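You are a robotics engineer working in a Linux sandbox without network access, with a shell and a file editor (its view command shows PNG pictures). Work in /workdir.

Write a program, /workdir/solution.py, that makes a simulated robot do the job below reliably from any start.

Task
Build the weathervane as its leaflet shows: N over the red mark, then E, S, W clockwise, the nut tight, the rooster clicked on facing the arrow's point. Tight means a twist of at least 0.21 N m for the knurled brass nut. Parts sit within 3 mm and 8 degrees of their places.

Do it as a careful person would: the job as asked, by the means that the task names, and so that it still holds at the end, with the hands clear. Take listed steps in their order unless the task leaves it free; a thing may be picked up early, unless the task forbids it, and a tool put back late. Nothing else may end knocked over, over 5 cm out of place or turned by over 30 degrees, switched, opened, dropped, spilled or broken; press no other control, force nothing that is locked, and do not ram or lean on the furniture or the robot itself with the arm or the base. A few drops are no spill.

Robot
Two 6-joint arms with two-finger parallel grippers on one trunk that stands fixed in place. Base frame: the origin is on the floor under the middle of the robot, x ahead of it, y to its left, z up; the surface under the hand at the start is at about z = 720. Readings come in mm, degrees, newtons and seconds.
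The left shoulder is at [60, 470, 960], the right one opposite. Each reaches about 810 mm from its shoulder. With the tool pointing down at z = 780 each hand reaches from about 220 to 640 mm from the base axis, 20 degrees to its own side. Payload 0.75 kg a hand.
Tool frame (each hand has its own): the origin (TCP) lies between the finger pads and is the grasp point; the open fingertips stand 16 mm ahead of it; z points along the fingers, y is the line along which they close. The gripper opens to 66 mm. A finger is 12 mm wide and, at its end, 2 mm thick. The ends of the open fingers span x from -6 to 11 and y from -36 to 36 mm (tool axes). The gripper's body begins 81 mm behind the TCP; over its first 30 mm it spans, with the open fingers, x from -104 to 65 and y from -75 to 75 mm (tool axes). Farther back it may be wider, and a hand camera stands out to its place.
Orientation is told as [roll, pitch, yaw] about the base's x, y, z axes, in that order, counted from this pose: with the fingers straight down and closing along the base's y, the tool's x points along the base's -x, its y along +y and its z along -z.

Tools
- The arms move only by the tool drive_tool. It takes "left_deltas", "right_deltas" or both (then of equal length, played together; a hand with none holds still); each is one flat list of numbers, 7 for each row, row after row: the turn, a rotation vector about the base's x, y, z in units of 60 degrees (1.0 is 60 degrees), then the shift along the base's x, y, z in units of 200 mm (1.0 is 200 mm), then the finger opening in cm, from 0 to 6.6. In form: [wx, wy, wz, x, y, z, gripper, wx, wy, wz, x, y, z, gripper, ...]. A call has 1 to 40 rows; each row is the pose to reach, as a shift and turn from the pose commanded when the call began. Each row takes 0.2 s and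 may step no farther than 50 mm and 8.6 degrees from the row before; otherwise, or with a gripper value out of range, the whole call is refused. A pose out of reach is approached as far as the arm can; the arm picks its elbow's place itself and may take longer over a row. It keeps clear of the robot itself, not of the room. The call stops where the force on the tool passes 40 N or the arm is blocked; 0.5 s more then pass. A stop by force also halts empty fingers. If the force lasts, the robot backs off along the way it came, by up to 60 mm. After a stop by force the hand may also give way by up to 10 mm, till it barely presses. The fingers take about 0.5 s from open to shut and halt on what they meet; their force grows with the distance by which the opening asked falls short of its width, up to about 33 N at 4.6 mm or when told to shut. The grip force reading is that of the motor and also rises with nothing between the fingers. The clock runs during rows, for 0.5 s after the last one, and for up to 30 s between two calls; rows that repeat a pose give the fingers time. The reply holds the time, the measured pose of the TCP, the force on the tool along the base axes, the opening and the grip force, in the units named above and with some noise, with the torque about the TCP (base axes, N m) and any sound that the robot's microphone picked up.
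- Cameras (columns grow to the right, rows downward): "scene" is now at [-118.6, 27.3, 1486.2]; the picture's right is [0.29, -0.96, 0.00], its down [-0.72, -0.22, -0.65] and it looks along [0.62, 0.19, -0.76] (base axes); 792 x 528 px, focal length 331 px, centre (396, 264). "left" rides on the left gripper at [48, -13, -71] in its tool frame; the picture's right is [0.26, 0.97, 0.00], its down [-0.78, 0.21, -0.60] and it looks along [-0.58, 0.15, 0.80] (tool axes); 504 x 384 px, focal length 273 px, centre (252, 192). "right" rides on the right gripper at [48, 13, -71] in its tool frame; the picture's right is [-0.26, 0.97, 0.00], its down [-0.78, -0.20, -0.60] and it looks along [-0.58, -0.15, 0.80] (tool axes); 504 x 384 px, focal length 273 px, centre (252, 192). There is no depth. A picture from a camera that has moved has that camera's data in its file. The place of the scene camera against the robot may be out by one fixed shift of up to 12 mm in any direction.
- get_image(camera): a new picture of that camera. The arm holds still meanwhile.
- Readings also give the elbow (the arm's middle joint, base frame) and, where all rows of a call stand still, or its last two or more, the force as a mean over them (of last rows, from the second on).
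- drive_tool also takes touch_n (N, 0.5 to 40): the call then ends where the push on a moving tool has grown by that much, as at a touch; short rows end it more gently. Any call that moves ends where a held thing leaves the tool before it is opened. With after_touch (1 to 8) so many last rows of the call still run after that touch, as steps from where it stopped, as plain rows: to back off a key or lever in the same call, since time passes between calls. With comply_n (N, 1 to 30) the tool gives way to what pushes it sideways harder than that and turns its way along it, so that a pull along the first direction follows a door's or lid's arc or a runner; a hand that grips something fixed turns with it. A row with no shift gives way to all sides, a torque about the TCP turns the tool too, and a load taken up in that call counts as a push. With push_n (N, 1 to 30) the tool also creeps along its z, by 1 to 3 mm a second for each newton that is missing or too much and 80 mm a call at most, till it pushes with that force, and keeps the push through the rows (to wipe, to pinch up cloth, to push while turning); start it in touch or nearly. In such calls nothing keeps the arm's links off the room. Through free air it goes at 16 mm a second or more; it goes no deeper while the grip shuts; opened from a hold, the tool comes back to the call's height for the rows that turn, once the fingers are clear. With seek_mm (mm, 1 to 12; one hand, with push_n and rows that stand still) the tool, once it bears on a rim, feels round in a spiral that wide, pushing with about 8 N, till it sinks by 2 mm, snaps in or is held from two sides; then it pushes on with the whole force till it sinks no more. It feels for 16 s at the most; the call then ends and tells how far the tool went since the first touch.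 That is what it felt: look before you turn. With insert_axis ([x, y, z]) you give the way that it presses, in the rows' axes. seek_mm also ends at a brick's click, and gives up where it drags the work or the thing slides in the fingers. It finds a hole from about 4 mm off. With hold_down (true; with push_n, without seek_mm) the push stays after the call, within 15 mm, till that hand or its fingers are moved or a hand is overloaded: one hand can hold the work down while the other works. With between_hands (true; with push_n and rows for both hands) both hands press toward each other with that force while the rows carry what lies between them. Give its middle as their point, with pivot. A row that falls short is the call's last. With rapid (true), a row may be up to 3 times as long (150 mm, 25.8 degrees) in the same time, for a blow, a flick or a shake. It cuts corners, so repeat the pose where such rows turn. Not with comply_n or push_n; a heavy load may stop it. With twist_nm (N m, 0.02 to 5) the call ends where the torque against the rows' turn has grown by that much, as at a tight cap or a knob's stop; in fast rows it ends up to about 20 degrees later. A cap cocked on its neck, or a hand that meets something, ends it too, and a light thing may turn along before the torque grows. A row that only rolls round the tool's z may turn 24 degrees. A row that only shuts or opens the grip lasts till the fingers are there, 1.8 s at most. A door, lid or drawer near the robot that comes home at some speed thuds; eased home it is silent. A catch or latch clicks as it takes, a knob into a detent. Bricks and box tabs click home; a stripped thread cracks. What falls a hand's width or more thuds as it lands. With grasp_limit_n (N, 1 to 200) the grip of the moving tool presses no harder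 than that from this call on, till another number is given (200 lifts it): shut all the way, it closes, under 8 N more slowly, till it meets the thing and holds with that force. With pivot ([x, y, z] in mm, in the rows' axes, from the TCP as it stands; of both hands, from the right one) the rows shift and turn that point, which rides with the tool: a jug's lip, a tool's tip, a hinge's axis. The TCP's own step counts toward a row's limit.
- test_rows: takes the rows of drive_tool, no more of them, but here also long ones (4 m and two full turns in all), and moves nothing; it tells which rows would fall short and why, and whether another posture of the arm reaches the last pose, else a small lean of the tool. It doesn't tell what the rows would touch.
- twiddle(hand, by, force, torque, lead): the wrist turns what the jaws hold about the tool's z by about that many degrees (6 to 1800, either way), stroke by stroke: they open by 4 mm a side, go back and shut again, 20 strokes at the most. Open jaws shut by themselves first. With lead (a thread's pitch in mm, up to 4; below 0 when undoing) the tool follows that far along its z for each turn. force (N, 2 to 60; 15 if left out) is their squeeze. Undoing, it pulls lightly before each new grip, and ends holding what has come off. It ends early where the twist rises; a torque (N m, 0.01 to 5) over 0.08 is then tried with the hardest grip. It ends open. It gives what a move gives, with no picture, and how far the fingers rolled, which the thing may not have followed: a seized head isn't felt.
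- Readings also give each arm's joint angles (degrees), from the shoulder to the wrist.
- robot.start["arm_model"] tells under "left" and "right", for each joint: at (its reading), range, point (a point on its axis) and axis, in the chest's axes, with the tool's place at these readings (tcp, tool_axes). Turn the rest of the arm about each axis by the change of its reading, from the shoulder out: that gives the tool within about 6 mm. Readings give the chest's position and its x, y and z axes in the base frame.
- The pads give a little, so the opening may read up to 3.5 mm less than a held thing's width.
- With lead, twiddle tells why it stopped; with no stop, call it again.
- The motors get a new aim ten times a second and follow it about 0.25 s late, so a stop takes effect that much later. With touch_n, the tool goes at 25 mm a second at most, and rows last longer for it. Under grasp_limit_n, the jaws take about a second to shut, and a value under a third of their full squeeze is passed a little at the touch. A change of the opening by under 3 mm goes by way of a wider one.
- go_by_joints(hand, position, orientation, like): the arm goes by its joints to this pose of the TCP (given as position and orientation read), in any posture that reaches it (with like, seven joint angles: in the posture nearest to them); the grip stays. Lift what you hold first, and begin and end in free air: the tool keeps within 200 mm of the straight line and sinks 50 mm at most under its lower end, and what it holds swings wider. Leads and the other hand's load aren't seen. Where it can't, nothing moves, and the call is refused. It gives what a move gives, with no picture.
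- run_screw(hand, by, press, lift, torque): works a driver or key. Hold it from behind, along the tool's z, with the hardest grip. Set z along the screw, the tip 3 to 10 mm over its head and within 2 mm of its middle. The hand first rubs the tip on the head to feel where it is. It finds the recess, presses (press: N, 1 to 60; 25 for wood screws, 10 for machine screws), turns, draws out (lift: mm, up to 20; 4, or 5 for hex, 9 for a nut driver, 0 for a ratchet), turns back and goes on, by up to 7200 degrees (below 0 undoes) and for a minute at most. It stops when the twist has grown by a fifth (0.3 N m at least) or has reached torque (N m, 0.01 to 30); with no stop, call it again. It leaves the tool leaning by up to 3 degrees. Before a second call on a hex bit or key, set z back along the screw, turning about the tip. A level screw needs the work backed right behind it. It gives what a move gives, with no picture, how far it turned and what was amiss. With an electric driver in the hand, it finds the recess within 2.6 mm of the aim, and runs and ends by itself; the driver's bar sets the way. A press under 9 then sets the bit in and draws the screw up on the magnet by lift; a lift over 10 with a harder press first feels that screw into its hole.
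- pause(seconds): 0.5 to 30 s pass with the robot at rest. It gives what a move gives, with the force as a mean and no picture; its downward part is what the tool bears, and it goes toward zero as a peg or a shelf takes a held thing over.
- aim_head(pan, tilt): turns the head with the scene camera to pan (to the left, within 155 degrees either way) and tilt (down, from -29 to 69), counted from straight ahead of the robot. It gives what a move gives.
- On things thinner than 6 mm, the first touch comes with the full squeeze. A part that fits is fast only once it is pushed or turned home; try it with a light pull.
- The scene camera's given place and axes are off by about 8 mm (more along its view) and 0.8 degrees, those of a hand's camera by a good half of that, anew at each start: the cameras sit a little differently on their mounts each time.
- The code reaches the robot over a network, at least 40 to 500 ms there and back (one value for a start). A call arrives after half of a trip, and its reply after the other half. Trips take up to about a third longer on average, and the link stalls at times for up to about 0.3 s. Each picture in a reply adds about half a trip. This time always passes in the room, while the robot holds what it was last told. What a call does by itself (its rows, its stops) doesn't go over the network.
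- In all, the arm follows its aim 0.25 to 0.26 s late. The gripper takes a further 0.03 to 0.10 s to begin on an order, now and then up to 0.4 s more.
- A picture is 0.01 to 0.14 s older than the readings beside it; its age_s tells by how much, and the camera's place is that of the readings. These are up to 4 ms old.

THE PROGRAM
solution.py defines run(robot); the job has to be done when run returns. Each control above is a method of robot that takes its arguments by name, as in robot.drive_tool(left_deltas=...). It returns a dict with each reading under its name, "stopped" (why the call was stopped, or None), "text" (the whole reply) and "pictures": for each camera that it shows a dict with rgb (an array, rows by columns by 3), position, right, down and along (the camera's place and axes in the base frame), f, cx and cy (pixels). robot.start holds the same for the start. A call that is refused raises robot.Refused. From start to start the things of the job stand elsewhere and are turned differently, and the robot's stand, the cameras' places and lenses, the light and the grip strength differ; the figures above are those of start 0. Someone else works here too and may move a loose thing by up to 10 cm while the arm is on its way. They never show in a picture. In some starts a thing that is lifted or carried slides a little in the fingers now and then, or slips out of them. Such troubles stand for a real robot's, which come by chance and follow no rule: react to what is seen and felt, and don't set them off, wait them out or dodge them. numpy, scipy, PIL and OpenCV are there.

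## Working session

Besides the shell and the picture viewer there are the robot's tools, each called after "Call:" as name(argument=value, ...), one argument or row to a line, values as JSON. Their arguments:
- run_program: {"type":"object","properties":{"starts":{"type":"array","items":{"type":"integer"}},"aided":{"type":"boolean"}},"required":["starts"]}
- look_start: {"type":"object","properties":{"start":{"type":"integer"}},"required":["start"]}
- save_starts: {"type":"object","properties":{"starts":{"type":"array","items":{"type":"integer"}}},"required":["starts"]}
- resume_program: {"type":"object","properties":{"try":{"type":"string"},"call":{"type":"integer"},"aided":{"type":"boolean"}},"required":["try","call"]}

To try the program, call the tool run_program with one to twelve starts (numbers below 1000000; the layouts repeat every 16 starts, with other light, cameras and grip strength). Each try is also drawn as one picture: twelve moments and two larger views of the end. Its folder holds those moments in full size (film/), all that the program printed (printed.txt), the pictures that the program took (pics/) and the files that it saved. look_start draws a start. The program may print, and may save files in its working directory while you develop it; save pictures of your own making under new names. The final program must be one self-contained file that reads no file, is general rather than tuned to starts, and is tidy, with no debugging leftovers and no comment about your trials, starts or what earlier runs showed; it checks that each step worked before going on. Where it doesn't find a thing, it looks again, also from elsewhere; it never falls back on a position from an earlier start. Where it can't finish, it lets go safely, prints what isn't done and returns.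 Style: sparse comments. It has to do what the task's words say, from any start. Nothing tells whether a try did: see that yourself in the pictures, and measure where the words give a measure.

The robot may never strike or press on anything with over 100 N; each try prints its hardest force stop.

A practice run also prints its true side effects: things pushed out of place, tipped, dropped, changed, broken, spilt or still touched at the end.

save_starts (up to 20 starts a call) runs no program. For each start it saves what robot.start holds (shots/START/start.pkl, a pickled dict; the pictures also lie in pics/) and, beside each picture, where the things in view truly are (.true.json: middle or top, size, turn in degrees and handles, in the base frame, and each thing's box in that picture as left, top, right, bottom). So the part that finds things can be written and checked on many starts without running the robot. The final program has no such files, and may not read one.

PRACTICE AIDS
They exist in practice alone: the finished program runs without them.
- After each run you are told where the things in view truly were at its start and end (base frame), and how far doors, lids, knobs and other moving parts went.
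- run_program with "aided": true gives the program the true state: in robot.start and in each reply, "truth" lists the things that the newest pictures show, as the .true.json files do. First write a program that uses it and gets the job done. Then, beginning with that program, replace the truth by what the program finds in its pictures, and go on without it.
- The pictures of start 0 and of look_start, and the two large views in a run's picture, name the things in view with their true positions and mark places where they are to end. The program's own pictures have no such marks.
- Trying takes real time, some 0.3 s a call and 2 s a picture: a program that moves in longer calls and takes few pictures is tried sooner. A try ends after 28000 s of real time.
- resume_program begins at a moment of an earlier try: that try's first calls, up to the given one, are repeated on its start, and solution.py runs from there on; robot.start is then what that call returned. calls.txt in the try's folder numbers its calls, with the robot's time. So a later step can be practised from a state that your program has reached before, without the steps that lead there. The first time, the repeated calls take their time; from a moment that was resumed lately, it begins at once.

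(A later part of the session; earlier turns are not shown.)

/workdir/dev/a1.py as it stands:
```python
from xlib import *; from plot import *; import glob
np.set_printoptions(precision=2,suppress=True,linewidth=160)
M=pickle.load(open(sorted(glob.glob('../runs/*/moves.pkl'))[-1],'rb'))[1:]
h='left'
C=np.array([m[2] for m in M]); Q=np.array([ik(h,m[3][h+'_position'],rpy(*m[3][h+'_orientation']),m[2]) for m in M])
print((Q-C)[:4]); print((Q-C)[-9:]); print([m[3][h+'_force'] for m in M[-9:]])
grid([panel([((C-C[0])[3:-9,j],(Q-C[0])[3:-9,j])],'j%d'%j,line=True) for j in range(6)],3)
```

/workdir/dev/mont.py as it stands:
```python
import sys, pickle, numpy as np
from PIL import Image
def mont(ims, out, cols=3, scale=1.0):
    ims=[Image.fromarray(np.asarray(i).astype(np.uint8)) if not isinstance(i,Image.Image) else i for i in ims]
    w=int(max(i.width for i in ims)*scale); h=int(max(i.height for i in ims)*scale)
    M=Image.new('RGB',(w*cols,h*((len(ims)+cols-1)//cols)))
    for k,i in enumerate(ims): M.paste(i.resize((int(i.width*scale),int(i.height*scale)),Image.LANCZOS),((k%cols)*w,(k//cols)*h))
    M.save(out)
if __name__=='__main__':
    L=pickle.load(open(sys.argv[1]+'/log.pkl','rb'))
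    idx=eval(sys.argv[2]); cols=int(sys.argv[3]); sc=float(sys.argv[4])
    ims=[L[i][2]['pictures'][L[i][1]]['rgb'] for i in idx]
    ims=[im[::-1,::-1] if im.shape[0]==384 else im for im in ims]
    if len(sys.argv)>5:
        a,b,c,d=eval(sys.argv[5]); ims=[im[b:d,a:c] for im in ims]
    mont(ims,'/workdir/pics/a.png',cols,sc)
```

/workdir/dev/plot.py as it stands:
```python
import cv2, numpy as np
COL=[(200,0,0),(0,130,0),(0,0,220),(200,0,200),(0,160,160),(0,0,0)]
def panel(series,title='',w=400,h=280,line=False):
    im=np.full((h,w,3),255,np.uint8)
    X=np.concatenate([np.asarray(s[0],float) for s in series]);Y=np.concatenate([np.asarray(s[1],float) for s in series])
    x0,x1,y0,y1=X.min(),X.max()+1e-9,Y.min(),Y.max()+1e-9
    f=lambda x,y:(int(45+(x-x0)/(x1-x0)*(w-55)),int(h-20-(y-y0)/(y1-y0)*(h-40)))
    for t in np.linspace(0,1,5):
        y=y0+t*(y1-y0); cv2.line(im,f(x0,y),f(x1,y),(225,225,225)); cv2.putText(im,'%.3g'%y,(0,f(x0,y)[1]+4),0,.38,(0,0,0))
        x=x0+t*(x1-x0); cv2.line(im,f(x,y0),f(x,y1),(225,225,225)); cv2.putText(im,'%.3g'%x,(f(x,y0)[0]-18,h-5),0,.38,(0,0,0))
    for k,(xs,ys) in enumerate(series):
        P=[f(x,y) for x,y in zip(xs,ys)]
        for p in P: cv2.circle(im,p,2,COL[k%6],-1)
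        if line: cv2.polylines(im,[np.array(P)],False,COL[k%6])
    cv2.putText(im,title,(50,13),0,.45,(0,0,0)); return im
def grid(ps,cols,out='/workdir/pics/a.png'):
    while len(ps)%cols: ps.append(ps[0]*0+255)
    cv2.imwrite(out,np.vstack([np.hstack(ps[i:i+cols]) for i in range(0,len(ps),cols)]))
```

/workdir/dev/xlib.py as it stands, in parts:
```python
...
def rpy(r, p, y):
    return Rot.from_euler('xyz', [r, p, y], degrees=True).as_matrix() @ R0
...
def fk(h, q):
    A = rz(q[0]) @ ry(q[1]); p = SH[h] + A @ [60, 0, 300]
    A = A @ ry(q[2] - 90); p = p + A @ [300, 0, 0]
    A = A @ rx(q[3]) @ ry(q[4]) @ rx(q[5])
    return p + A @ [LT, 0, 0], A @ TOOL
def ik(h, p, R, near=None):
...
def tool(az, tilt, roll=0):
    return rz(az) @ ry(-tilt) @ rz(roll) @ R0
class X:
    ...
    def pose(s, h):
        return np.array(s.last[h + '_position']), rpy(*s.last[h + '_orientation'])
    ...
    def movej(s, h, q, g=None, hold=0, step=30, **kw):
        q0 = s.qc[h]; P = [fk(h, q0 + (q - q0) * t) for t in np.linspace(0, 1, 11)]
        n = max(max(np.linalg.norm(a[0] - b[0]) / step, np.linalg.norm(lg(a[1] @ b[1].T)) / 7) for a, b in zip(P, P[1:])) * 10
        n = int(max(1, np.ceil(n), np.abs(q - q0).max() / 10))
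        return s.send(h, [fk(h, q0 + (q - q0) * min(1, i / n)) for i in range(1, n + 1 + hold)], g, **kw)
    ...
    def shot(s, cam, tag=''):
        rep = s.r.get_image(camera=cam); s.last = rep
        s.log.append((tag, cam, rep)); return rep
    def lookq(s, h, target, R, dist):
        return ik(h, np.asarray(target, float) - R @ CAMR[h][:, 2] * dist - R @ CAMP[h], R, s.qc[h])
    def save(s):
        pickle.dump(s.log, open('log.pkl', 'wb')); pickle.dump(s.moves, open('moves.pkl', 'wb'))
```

Call:
run_program(
  starts=[0],
  aided=true,
)

```text
start 0: the program ran to its end; ended at 103 s after 63 calls; force stops 0; side effects: none; picture: runs/007_start0/film.png
truly, at the start (base frame, mm): weathervane base middle [490.0, 10.0, 831.0], turned -90.0 degrees; louvred cupola middle [555.0, 114.0, 755.0], turned 0.0 degrees; copper roof middle [555.0, 253.0, 746.0], turned -91.0 degrees; large copper ball middle [504.0, 182.0, 743.0], turned -177.0 degrees; compass cross middle [370.0, 180.0, 737.0], turned -90.0 degrees; small copper ball middle [267.0, -187.0, 730.0], turned -33.0 degrees; north letter middle [323.0, -120.0, 754.0], turned -90.0 degrees; east letter middle [385.0, -190.0, 754.0], turned -90.0 degrees; south letter middle [323.0, -190.0, 754.0], turned -90.0 degrees; west letter middle [385.0, -120.0, 754.0], turned -90.0 degrees; vane arrow middle [519.0, -204.0, 746.0], turned 76.0 degrees; knurled brass nut middle [351.0, -69.0, 736.0], turned -78.0 degrees; painted rooster middle [460.0, -149.0, 777.0], turned -90.0 degrees; grey parts board middle [420.0, 10.0, 730.0], turned -90.0 degrees
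truly, at the end (base frame, mm): weathervane base middle [490.0, 10.0, 831.0], turned -90.0 degrees; louvred cupola middle [555.0, 114.0, 755.0], turned 0.0 degrees; copper roof middle [555.0, 253.0, 746.0], turned -91.0 degrees; large copper ball middle [504.0, 182.0, 743.0], turned -177.0 degrees; compass cross middle [370.0, 180.0, 737.0], turned -90.0 degrees; small copper ball middle [267.0, -187.0, 730.0], turned -33.0 degrees; north letter middle [323.0, -120.0, 754.0], turned -90.0 degrees; east letter middle [385.0, -190.0, 754.0], turned -90.0 degrees; south letter middle [323.0, -190.0, 754.0], turned -90.0 degrees; west letter middle [385.0, -120.0, 754.0], turned -90.0 degrees; vane arrow middle [519.0, -204.0, 746.0], turned 76.0 degrees; knurled brass nut middle [351.0, -69.0, 736.0], turned -78.0 degrees; painted rooster middle [460.0, -149.0, 777.0], turned -90.0 degrees; single flag base middle [640.0, 125.0, 741.0], turned -90.0 degrees; grey parts board middle [420.0, 10.0, 730.0], turned -90.0 degrees; small navy stick flag middle [722.0, 215.0, 723.0], turned -92.0 degrees
```

```bash
cd /workdir/dev; python3 a1.py
```

```text
[[ 0.01 -0.26 -0.61 -0.37  1.27  0.19]
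 [ 0.03 -0.27 -0.5  -0.37  1.16  0.22]
 [ 0.02 -0.22 -0.55 -0.27  1.2   0.18]
 [ 0.04 -0.13 -0.64 -0.31  1.29  0.2 ]]
[[ 0.1  -0.16 -0.66 -0.42  0.77  0.24]
 [ 0.09 -0.11 -0.65 -0.35  0.84  0.2 ]
 [ 0.14 -0.08 -0.55 -0.4   0.79  0.25]
 [ 0.36  2.09 -0.07 -0.34  1.28  0.42]
 [ 0.13 -0.04 -1.3  -0.58  1.04  0.42]
 [ 0.46  2.17 -0.22 -0.49  1.54  0.83]
 [ 0.18 -0.22 -0.82 -0.81  0.66  0.62]
 [ 0.26  0.83 -0.52 -0.44  0.93  0.49]
 [ 0.22  0.88 -0.57 -0.44  1.25  0.42]]
[[-0.8, -0.3, 3.3], [-1.7, 0.5, 1.6], [-2.1, 1.5, 2.2], [0.8, 0.6, -5.5], [2.4, -2.7, 4.6], [-1.2, 1.4, -7.0], [3.5, -2.1, 3.9], [-0.7, 0.4, -1.7], [-3.1, 2.9, -4.6]]
```

View /workdir/pics/a.png

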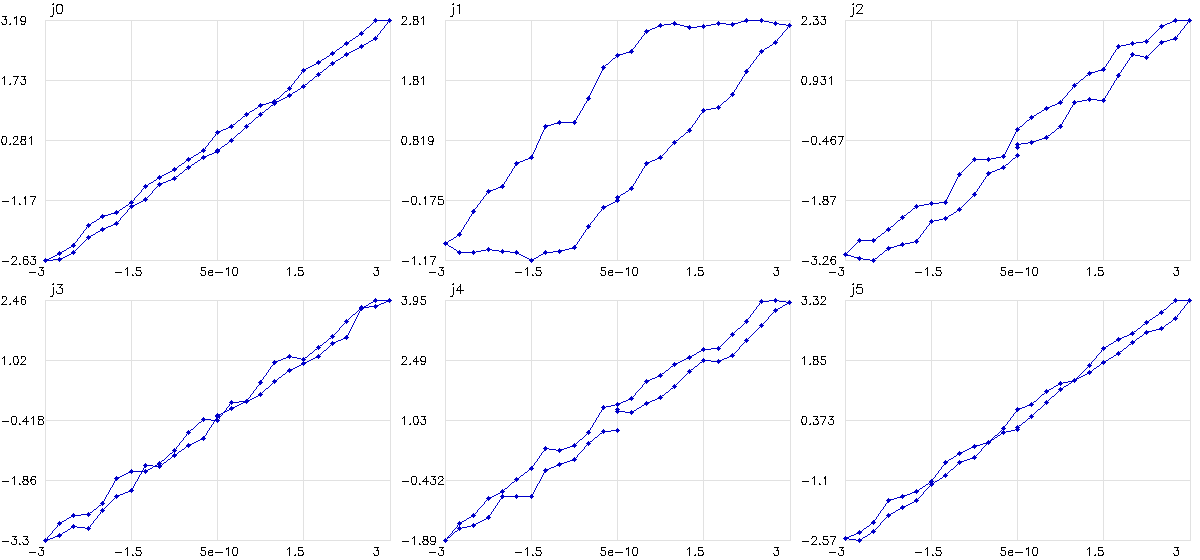

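```bash
cd /workdir/dev
python3 -c "
import pickle,cv2,numpy as np
from mont import mont
ims=[]
for s in range(16):
    d=pickle.load(open(f'../shots/{s}/start.pkl','rb'));o=[]
    for c in ('left','right'):
        g=cv2.cvtColor(d['pictures'][c]['rgb'],cv2.COLOR_RGB2GRAY).astype(np.float32)
        a=np.abs(cv2.Laplacian(g,-1)); b=np.abs(cv2.Laplacian(cv2.GaussianBlur(g,(0,0),1.5),-1))
        o+=[np.percentile(a,99)/np.percentile(b,99),np.median(a),g.mean()]
    print(s,np.round(o,1))
    ims.append(d['pictures']['left']['rgb'][::-1,::-1])
mont(ims,'../pics/a.png',4,0.75)
"
```

```text
0 [11.6  4.  79.8  3.9  3.  92.3]
1 [  9.3   3.  103.3   8.8   3.   95.9]
2 [  5.5   3.  133.5   3.7   3.   98.5]
3 [  5.7   3.   94.8   4.    3.  108. ]
4 [  3.7   3.  120.4   2.9   3.  104.1]
5 [  6.9   3.  139.4   4.9   3.   79.3]
6 [ 7.   3.  91.6  5.8  3.  97.8]
7 [ 11.2   3.  101.1   3.    3.   94.3]
8 [ 12.    4.  100.7   5.    3.  106.9]
9 [  3.8   3.  123.8   7.8   4.  130.1]
10 [  8.8   4.  125.4   9.1   3.   88.7]
11 [  7.7   3.  144.1   3.7   3.  122.6]
12 [  3.4   3.  106.8   8.3   3.   99.9]
13 [  7.    3.  115.    5.6   3.  112. ]
14 [13.2  4.  92.2  5.2  3.  90.1]
15 [ 10.9   4.  121.4   3.4   3.  116.4]
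```

View /workdir/pics/a.png

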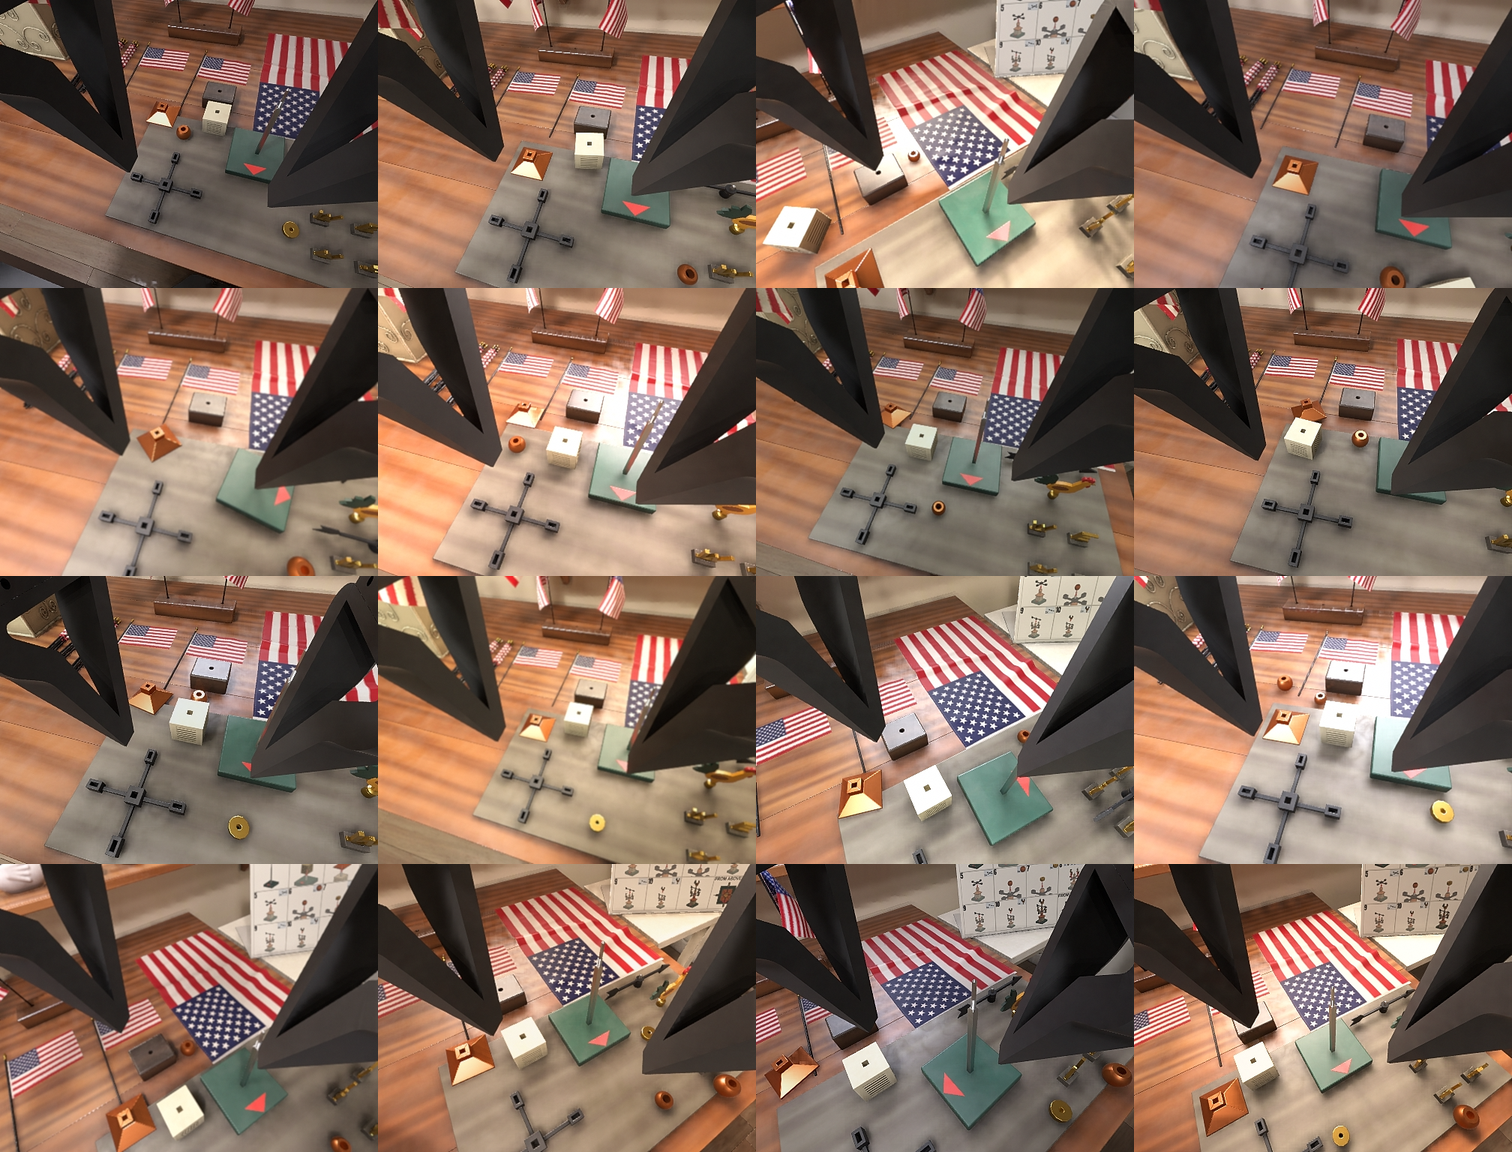

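```bash
cd /workdir/dev; cat > e1.py <<'EOF'
def run(robot):
    x = X(robot)
    home = {h: np.array([sg*25., -15, 95, 0, 90, sg*25]) for h, sg in (('left', -1), ('right', 1))}
    def view(h, t, R, d, tag):
        q = x.lookq(h, t, R, d)
        if q is None: print('no', tag); return
        p, _ = fk(h, q); print(len(x.log), tag, np.round(p), np.round(q))
        pc, Rc = x.cmd[h]
        up = lambda p, R: ik(h, [p[0] - 40*R[0,2], p[1] - 40*R[1,2], max(p[2], 880)], R, x.qc[h])
        if pc[2] < 880 and up(pc, Rc) is not None: x.movej(h, up(pc, Rc))
        if p[2] < 880 and up(p, R) is not None: x.movej(h, up(p, R))
        x.movej(h, q, hold=2); x.shot(h, tag)
    x.movej('left', home['left'])
    h = 'right'
    view(h, (321,-120,765), rpy(0,-15,15), 125, 'N')
    view(h, (321,-190,765), rpy(0,-15,15), 125, 'S')
    view(h, (383,-120,775), rpy(0,-5,15), 125, 'W')
    view(h, (383,-190,775), rpy(0,-5,15), 125, 'E')
    view(h, (350,-155,760), rpy(0,0,100), 160, 'side')
    view(h, (458,-149,790), rpy(0,-25,15), 150, 'rooster')
    view(h, (458,-149,790), rpy(0,0,100), 170, 'rooster')
    view(h, (500,-149,770), rpy(0,0,170), 170, 'arrow')
    view(h, (523,-149,750), rpy(0,0,130), 140, 'arrow')
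    view(h, (523,-149,750), rpy(0,10,70), 170, 'arrow')
    view(h, (410,-249,740), rpy(0,0,30), 120, 'nut')
    view(h, (283,-11,750), rpy(0,0,40), 120, 'ball')
    view(h, (369,-72,745), rpy(0,0,100), 120, 'ball')
    view(h, (488,11,900), tool(48,40), 130, 'rod')
    view(h, (488,11,760), tool(48,10,-20), 200, 'base')
    x.movej(h, x.qc[h] + [0,-25,0,0,0,0]); x.movej(h, home[h])
    h = 'left'
    view(h, (488,11,900), tool(-48,45), 125, 'rod')
    view(h, (488,11,915), tool(-48,20), 125, 'rod')
    view(h, (544,114,775), tool(-40,10), 135, 'cupola')
    view(h, (502,231,750), tool(-30,15), 125, 'roof')
    view(h, (502,231,750), tool(-30,-10), 130, 'roof')
    view(h, (367,180,745), tool(-45,0), 125, 'cross')
    view(h, (367,180,745), tool(-45,0,30), 170, 'cross')
    view(h, (367,245,745), tool(-45,-15,-30), 120, 'cross')
    x.movej(h, x.qc[h] + [0,-25,0,0,0,0]); x.movej(h, home[h])
    x.movej('left', ik('left', [380, 60, 1020], tool(-50, 0, -50+50)), hold=2)
    view('right', (360,60,1090), tool(45, 50), 300, 'grip')
    x.movej('left', ik('left', [380, 60, 1020], tool(-50, 0, 60)), hold=2); x.shot('right', 'grip')
    x.movej('left', ik('left', [380, 60, 1020], tool(-50, 0, 100)), g=2.0, hold=4); x.shot('right', 'grip')
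    x.movej('left', ik('left', [330, 20, 1100], tool(-70, 70, 0)), g=6.6, hold=2); x.shot('right', 'grip')
    x.movej('left', home['left']); x.movej('right', home['right'])
    x.movej('left', ik('left', [450, 400, 1150], tool(-10, 55)))
    for g in (6.6, 5.6, 3.6, 2.0, 0.5, 0):
        x.movej('left', x.qc['left'], g=g, hold=5); print(x.last['left_opening'], x.last['left_grip_force']); x.shot('left', 'finger')
    x.save()
EOF
cat xlib.py e1.py > ../solution.py
```

```text
(no output)
```

Call:
run_program(
  starts=[1],
  aided=true,
)

```text
start 1: the program ran to its end; ended at 171 s after 113 calls; force stops 0; side effects: none; picture: runs/008_start1/film.png
truly, at the start (base frame, mm): weathervane base middle [488.0, 11.0, 831.0], turned -90.0 degrees; louvred cupola middle [544.0, 114.0, 755.0], turned 11.0 degrees; copper roof middle [502.0, 231.0, 746.0], turned -90.0 degrees; large copper ball middle [283.0, -11.0, 743.0], turned -15.0 degrees; compass cross middle [367.0, 180.0, 737.0], turned -90.0 degrees; small copper ball middle [369.0, -72.0, 739.0], turned 105.0 degrees; north letter middle [321.0, -120.0, 754.0], turned -90.0 degrees; east letter middle [383.0, -190.0, 754.0], turned -90.0 degrees; south letter middle [321.0, -190.0, 754.0], turned -90.0 degrees; west letter middle [383.0, -120.0, 754.0], turned -90.0 degrees; vane arrow middle [523.0, -149.0, 746.0], turned -90.0 degrees; knurled brass nut middle [410.0, -249.0, 736.0], turned -166.0 degrees; painted rooster middle [458.0, -149.0, 777.0], turned -90.0 degrees; grey parts board middle [418.0, 11.0, 730.0], turned -90.0 degrees; single flag base middle [640.0, 125.0, 741.0], turned -90.0 degrees
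truly, at the end (base frame, mm): weathervane base middle [488.0, 11.0, 831.0], turned -90.0 degrees; louvred cupola middle [544.0, 114.0, 755.0], turned 11.0 degrees; copper roof middle [502.0, 231.0, 746.0], turned -90.0 degrees; large copper ball middle [283.0, -11.0, 743.0], turned -15.0 degrees; compass cross middle [367.0, 180.0, 737.0], turned -90.0 degrees; small copper ball middle [369.0, -72.0, 739.0], turned 105.0 degrees; north letter middle [321.0, -120.0, 754.0], turned -90.0 degrees; east letter middle [383.0, -190.0, 754.0], turned -90.0 degrees; south letter middle [321.0, -190.0, 754.0], turned -90.0 degrees; west letter middle [383.0, -120.0, 754.0], turned -90.0 degrees; vane arrow middle [523.0, -149.0, 746.0], turned -90.0 degrees; knurled brass nut middle [410.0, -249.0, 736.0], turned -166.0 degrees; painted rooster middle [462.0, -140.0, 776.0], turned -91.0 degrees; long-staffed vintage flag cloth middle [624.0, 555.0, 1067.0]; long-staffed vintage flag middle [703.0, 662.0, 1012.0], turned -126.0 degrees
truly, parts that move: table tool drawer slides from 0 (shut) to 300 (open) mm: 0 at the start, 0 to 0 on the way, 0 at the end
0 N [ 289. -123.  787.] [ 62.  25. 114. -21.  32.  63.]
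1 S [ 289. -193.  787.] [ 56.  18. 128. -24.  25.  62.]
2 W [ 355. -121.  802.] [51. 31. 97. -4. 48. 39.]
3 E [ 355. -191.  802.] [ 45.  24. 110.  -4.  41.  32.]
4 side [ 347. -201.  817.] [ 43.  22. 109.  -0.  49. -57.]
5 rooster [ 401. -154.  818.] [ 49.  24. 110. -30.  28.  58.]
6 rooster [ 454. -201.  855.] [ 34.  31.  84.  -0.  64. -66.]
7 arrow [ 548. -170.  835.] [  32.   54.   47.    0.   80. -138.]
8 arrow [ 538. -180.  791.] [ 31.  53.  56.   0.  71. -99.]
9 arrow [ 498. -181.  823.] [ 36.  49.  58.  -6.  81. -33.]
10 nut [ 389. -255.  765.] [ 33.  29. 111.  -0.  40.   3.]
11 ball [263. -21. 775.] [66. 42. 82.  0. 56. 26.]
12 ball [368. -94. 770.] [ 51.  41.  85.  -0.  54. -49.]
13 rod [455. -16. 908.] [49. 30. 85. -2. 25.  3.]
14 base [410. -17. 838.] [53. 45. 64. -1. 61. 25.]
15 rod [458.  35. 903.] [-47.  27.  94.  -2.  14.   2.]
16 rod [462.  32. 934.] [-47.  37.  61.  -0.  62.   1.]
17 cupola [512. 132. 806.] [-37.  46.  69.  -1.  56.   4.]
18 roof [472. 242. 772.] [-29.  32. 104.  -1.  29.   2.]
19 roof [480. 236. 787.] [-29.  45.  74.   0.  71.   1.]
20 cross [346. 193. 774.] [-44.  28. 109.  -0.  42.   1.]
21 cross [315. 181. 810.] [-49.  22. 112.   0.  47. -34.]
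22 cross [362. 259. 775.] [-36.  32. 104.   3.  59.  37.]
23 grip [ 189.  -66. 1102.] [ 86. -12. 108. -41.  50.  59.]
65.9 0.0
56.1 0.0
36.0 0.1
20.2 0.1
6.1 0.1
0.0 20.9
```

```bash
cd /workdir; python3 dev/mont.py runs/008_start1 "[0,1,2,3,4,5,6,7,8,9,10,11]" 4 1.6 "(110,50,410,340)"; cp pics/a.png pics/b.png;  python3 dev/mont.py runs/008_start1 "[12,13,14,15,16,17,18,19,20,21,22]" 4 1.6 "(110,50,410,340)"
```

```text
(no output)
```

View /workdir/pics/b.png

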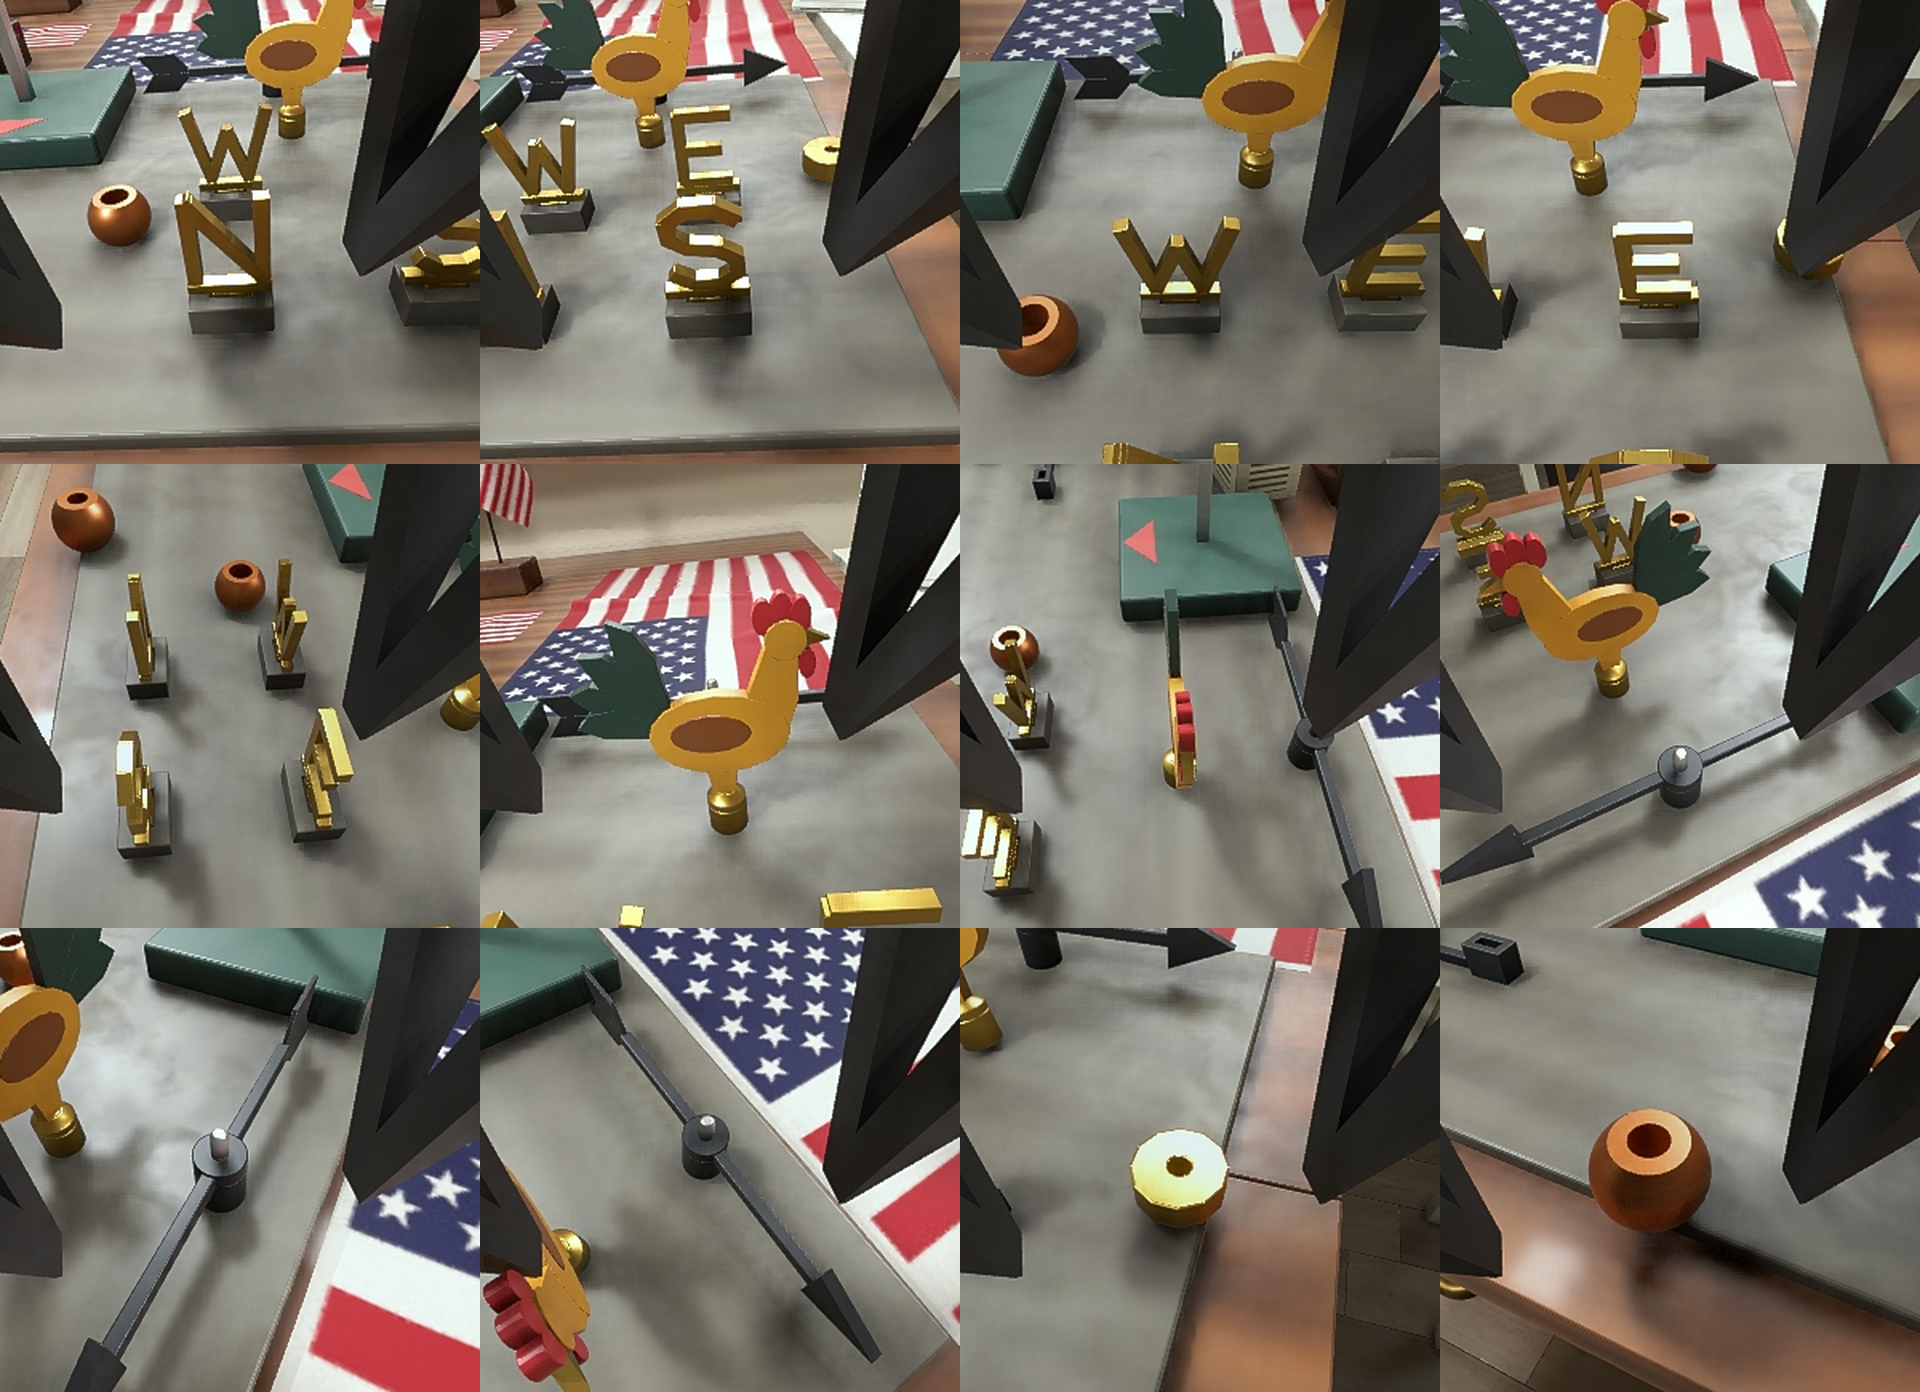

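View /workdir/pics/a.png

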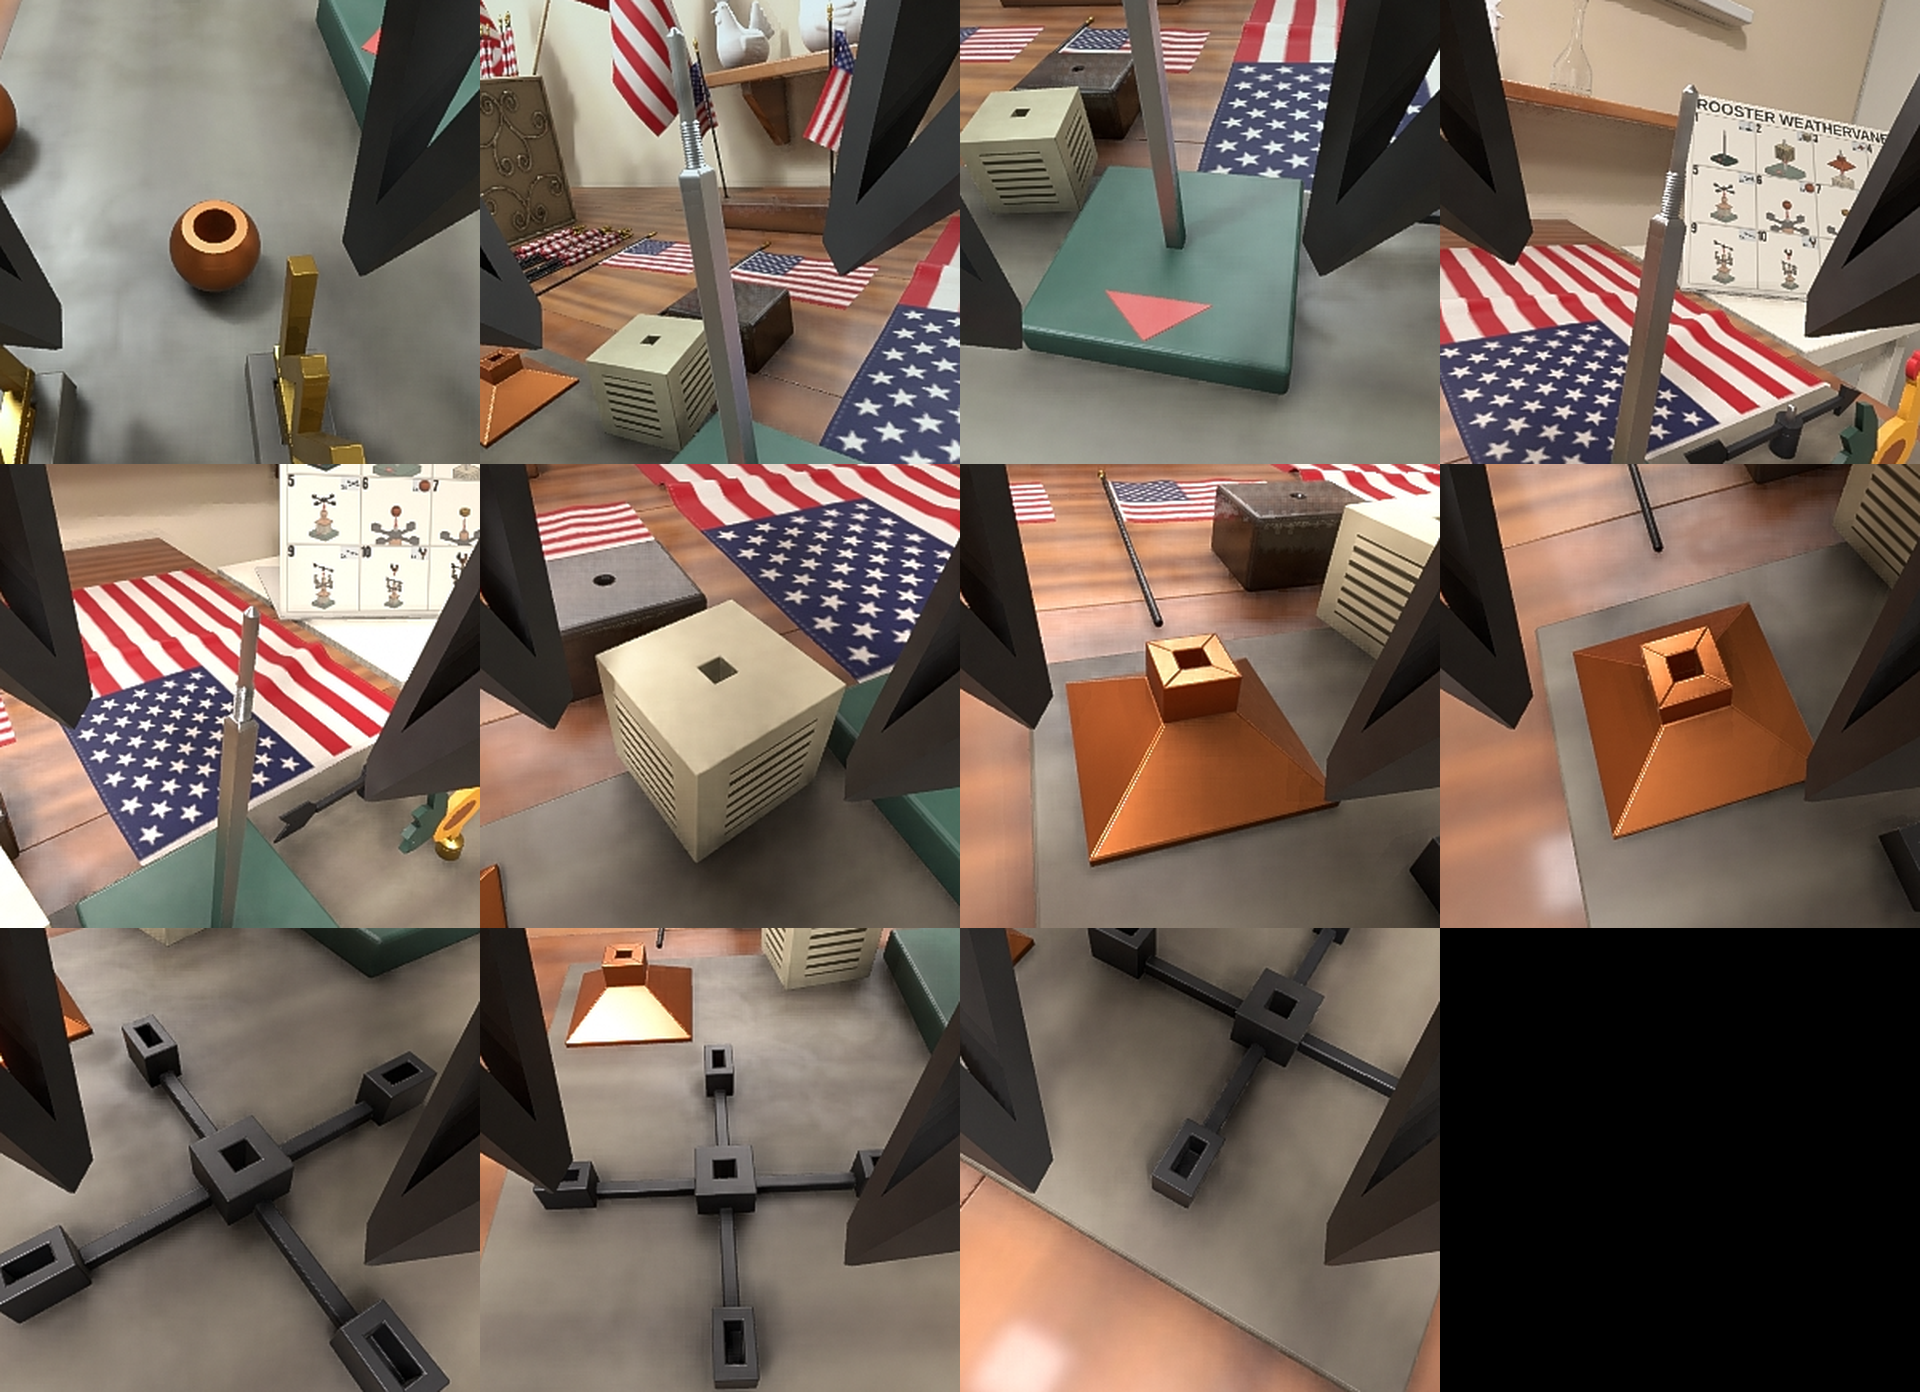

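```bash
cd /workdir; python3 dev/mont.py runs/008_start1 "[23,24,25,26,27,29,31,32]" 4 1.0
```

```text
(no output)
```

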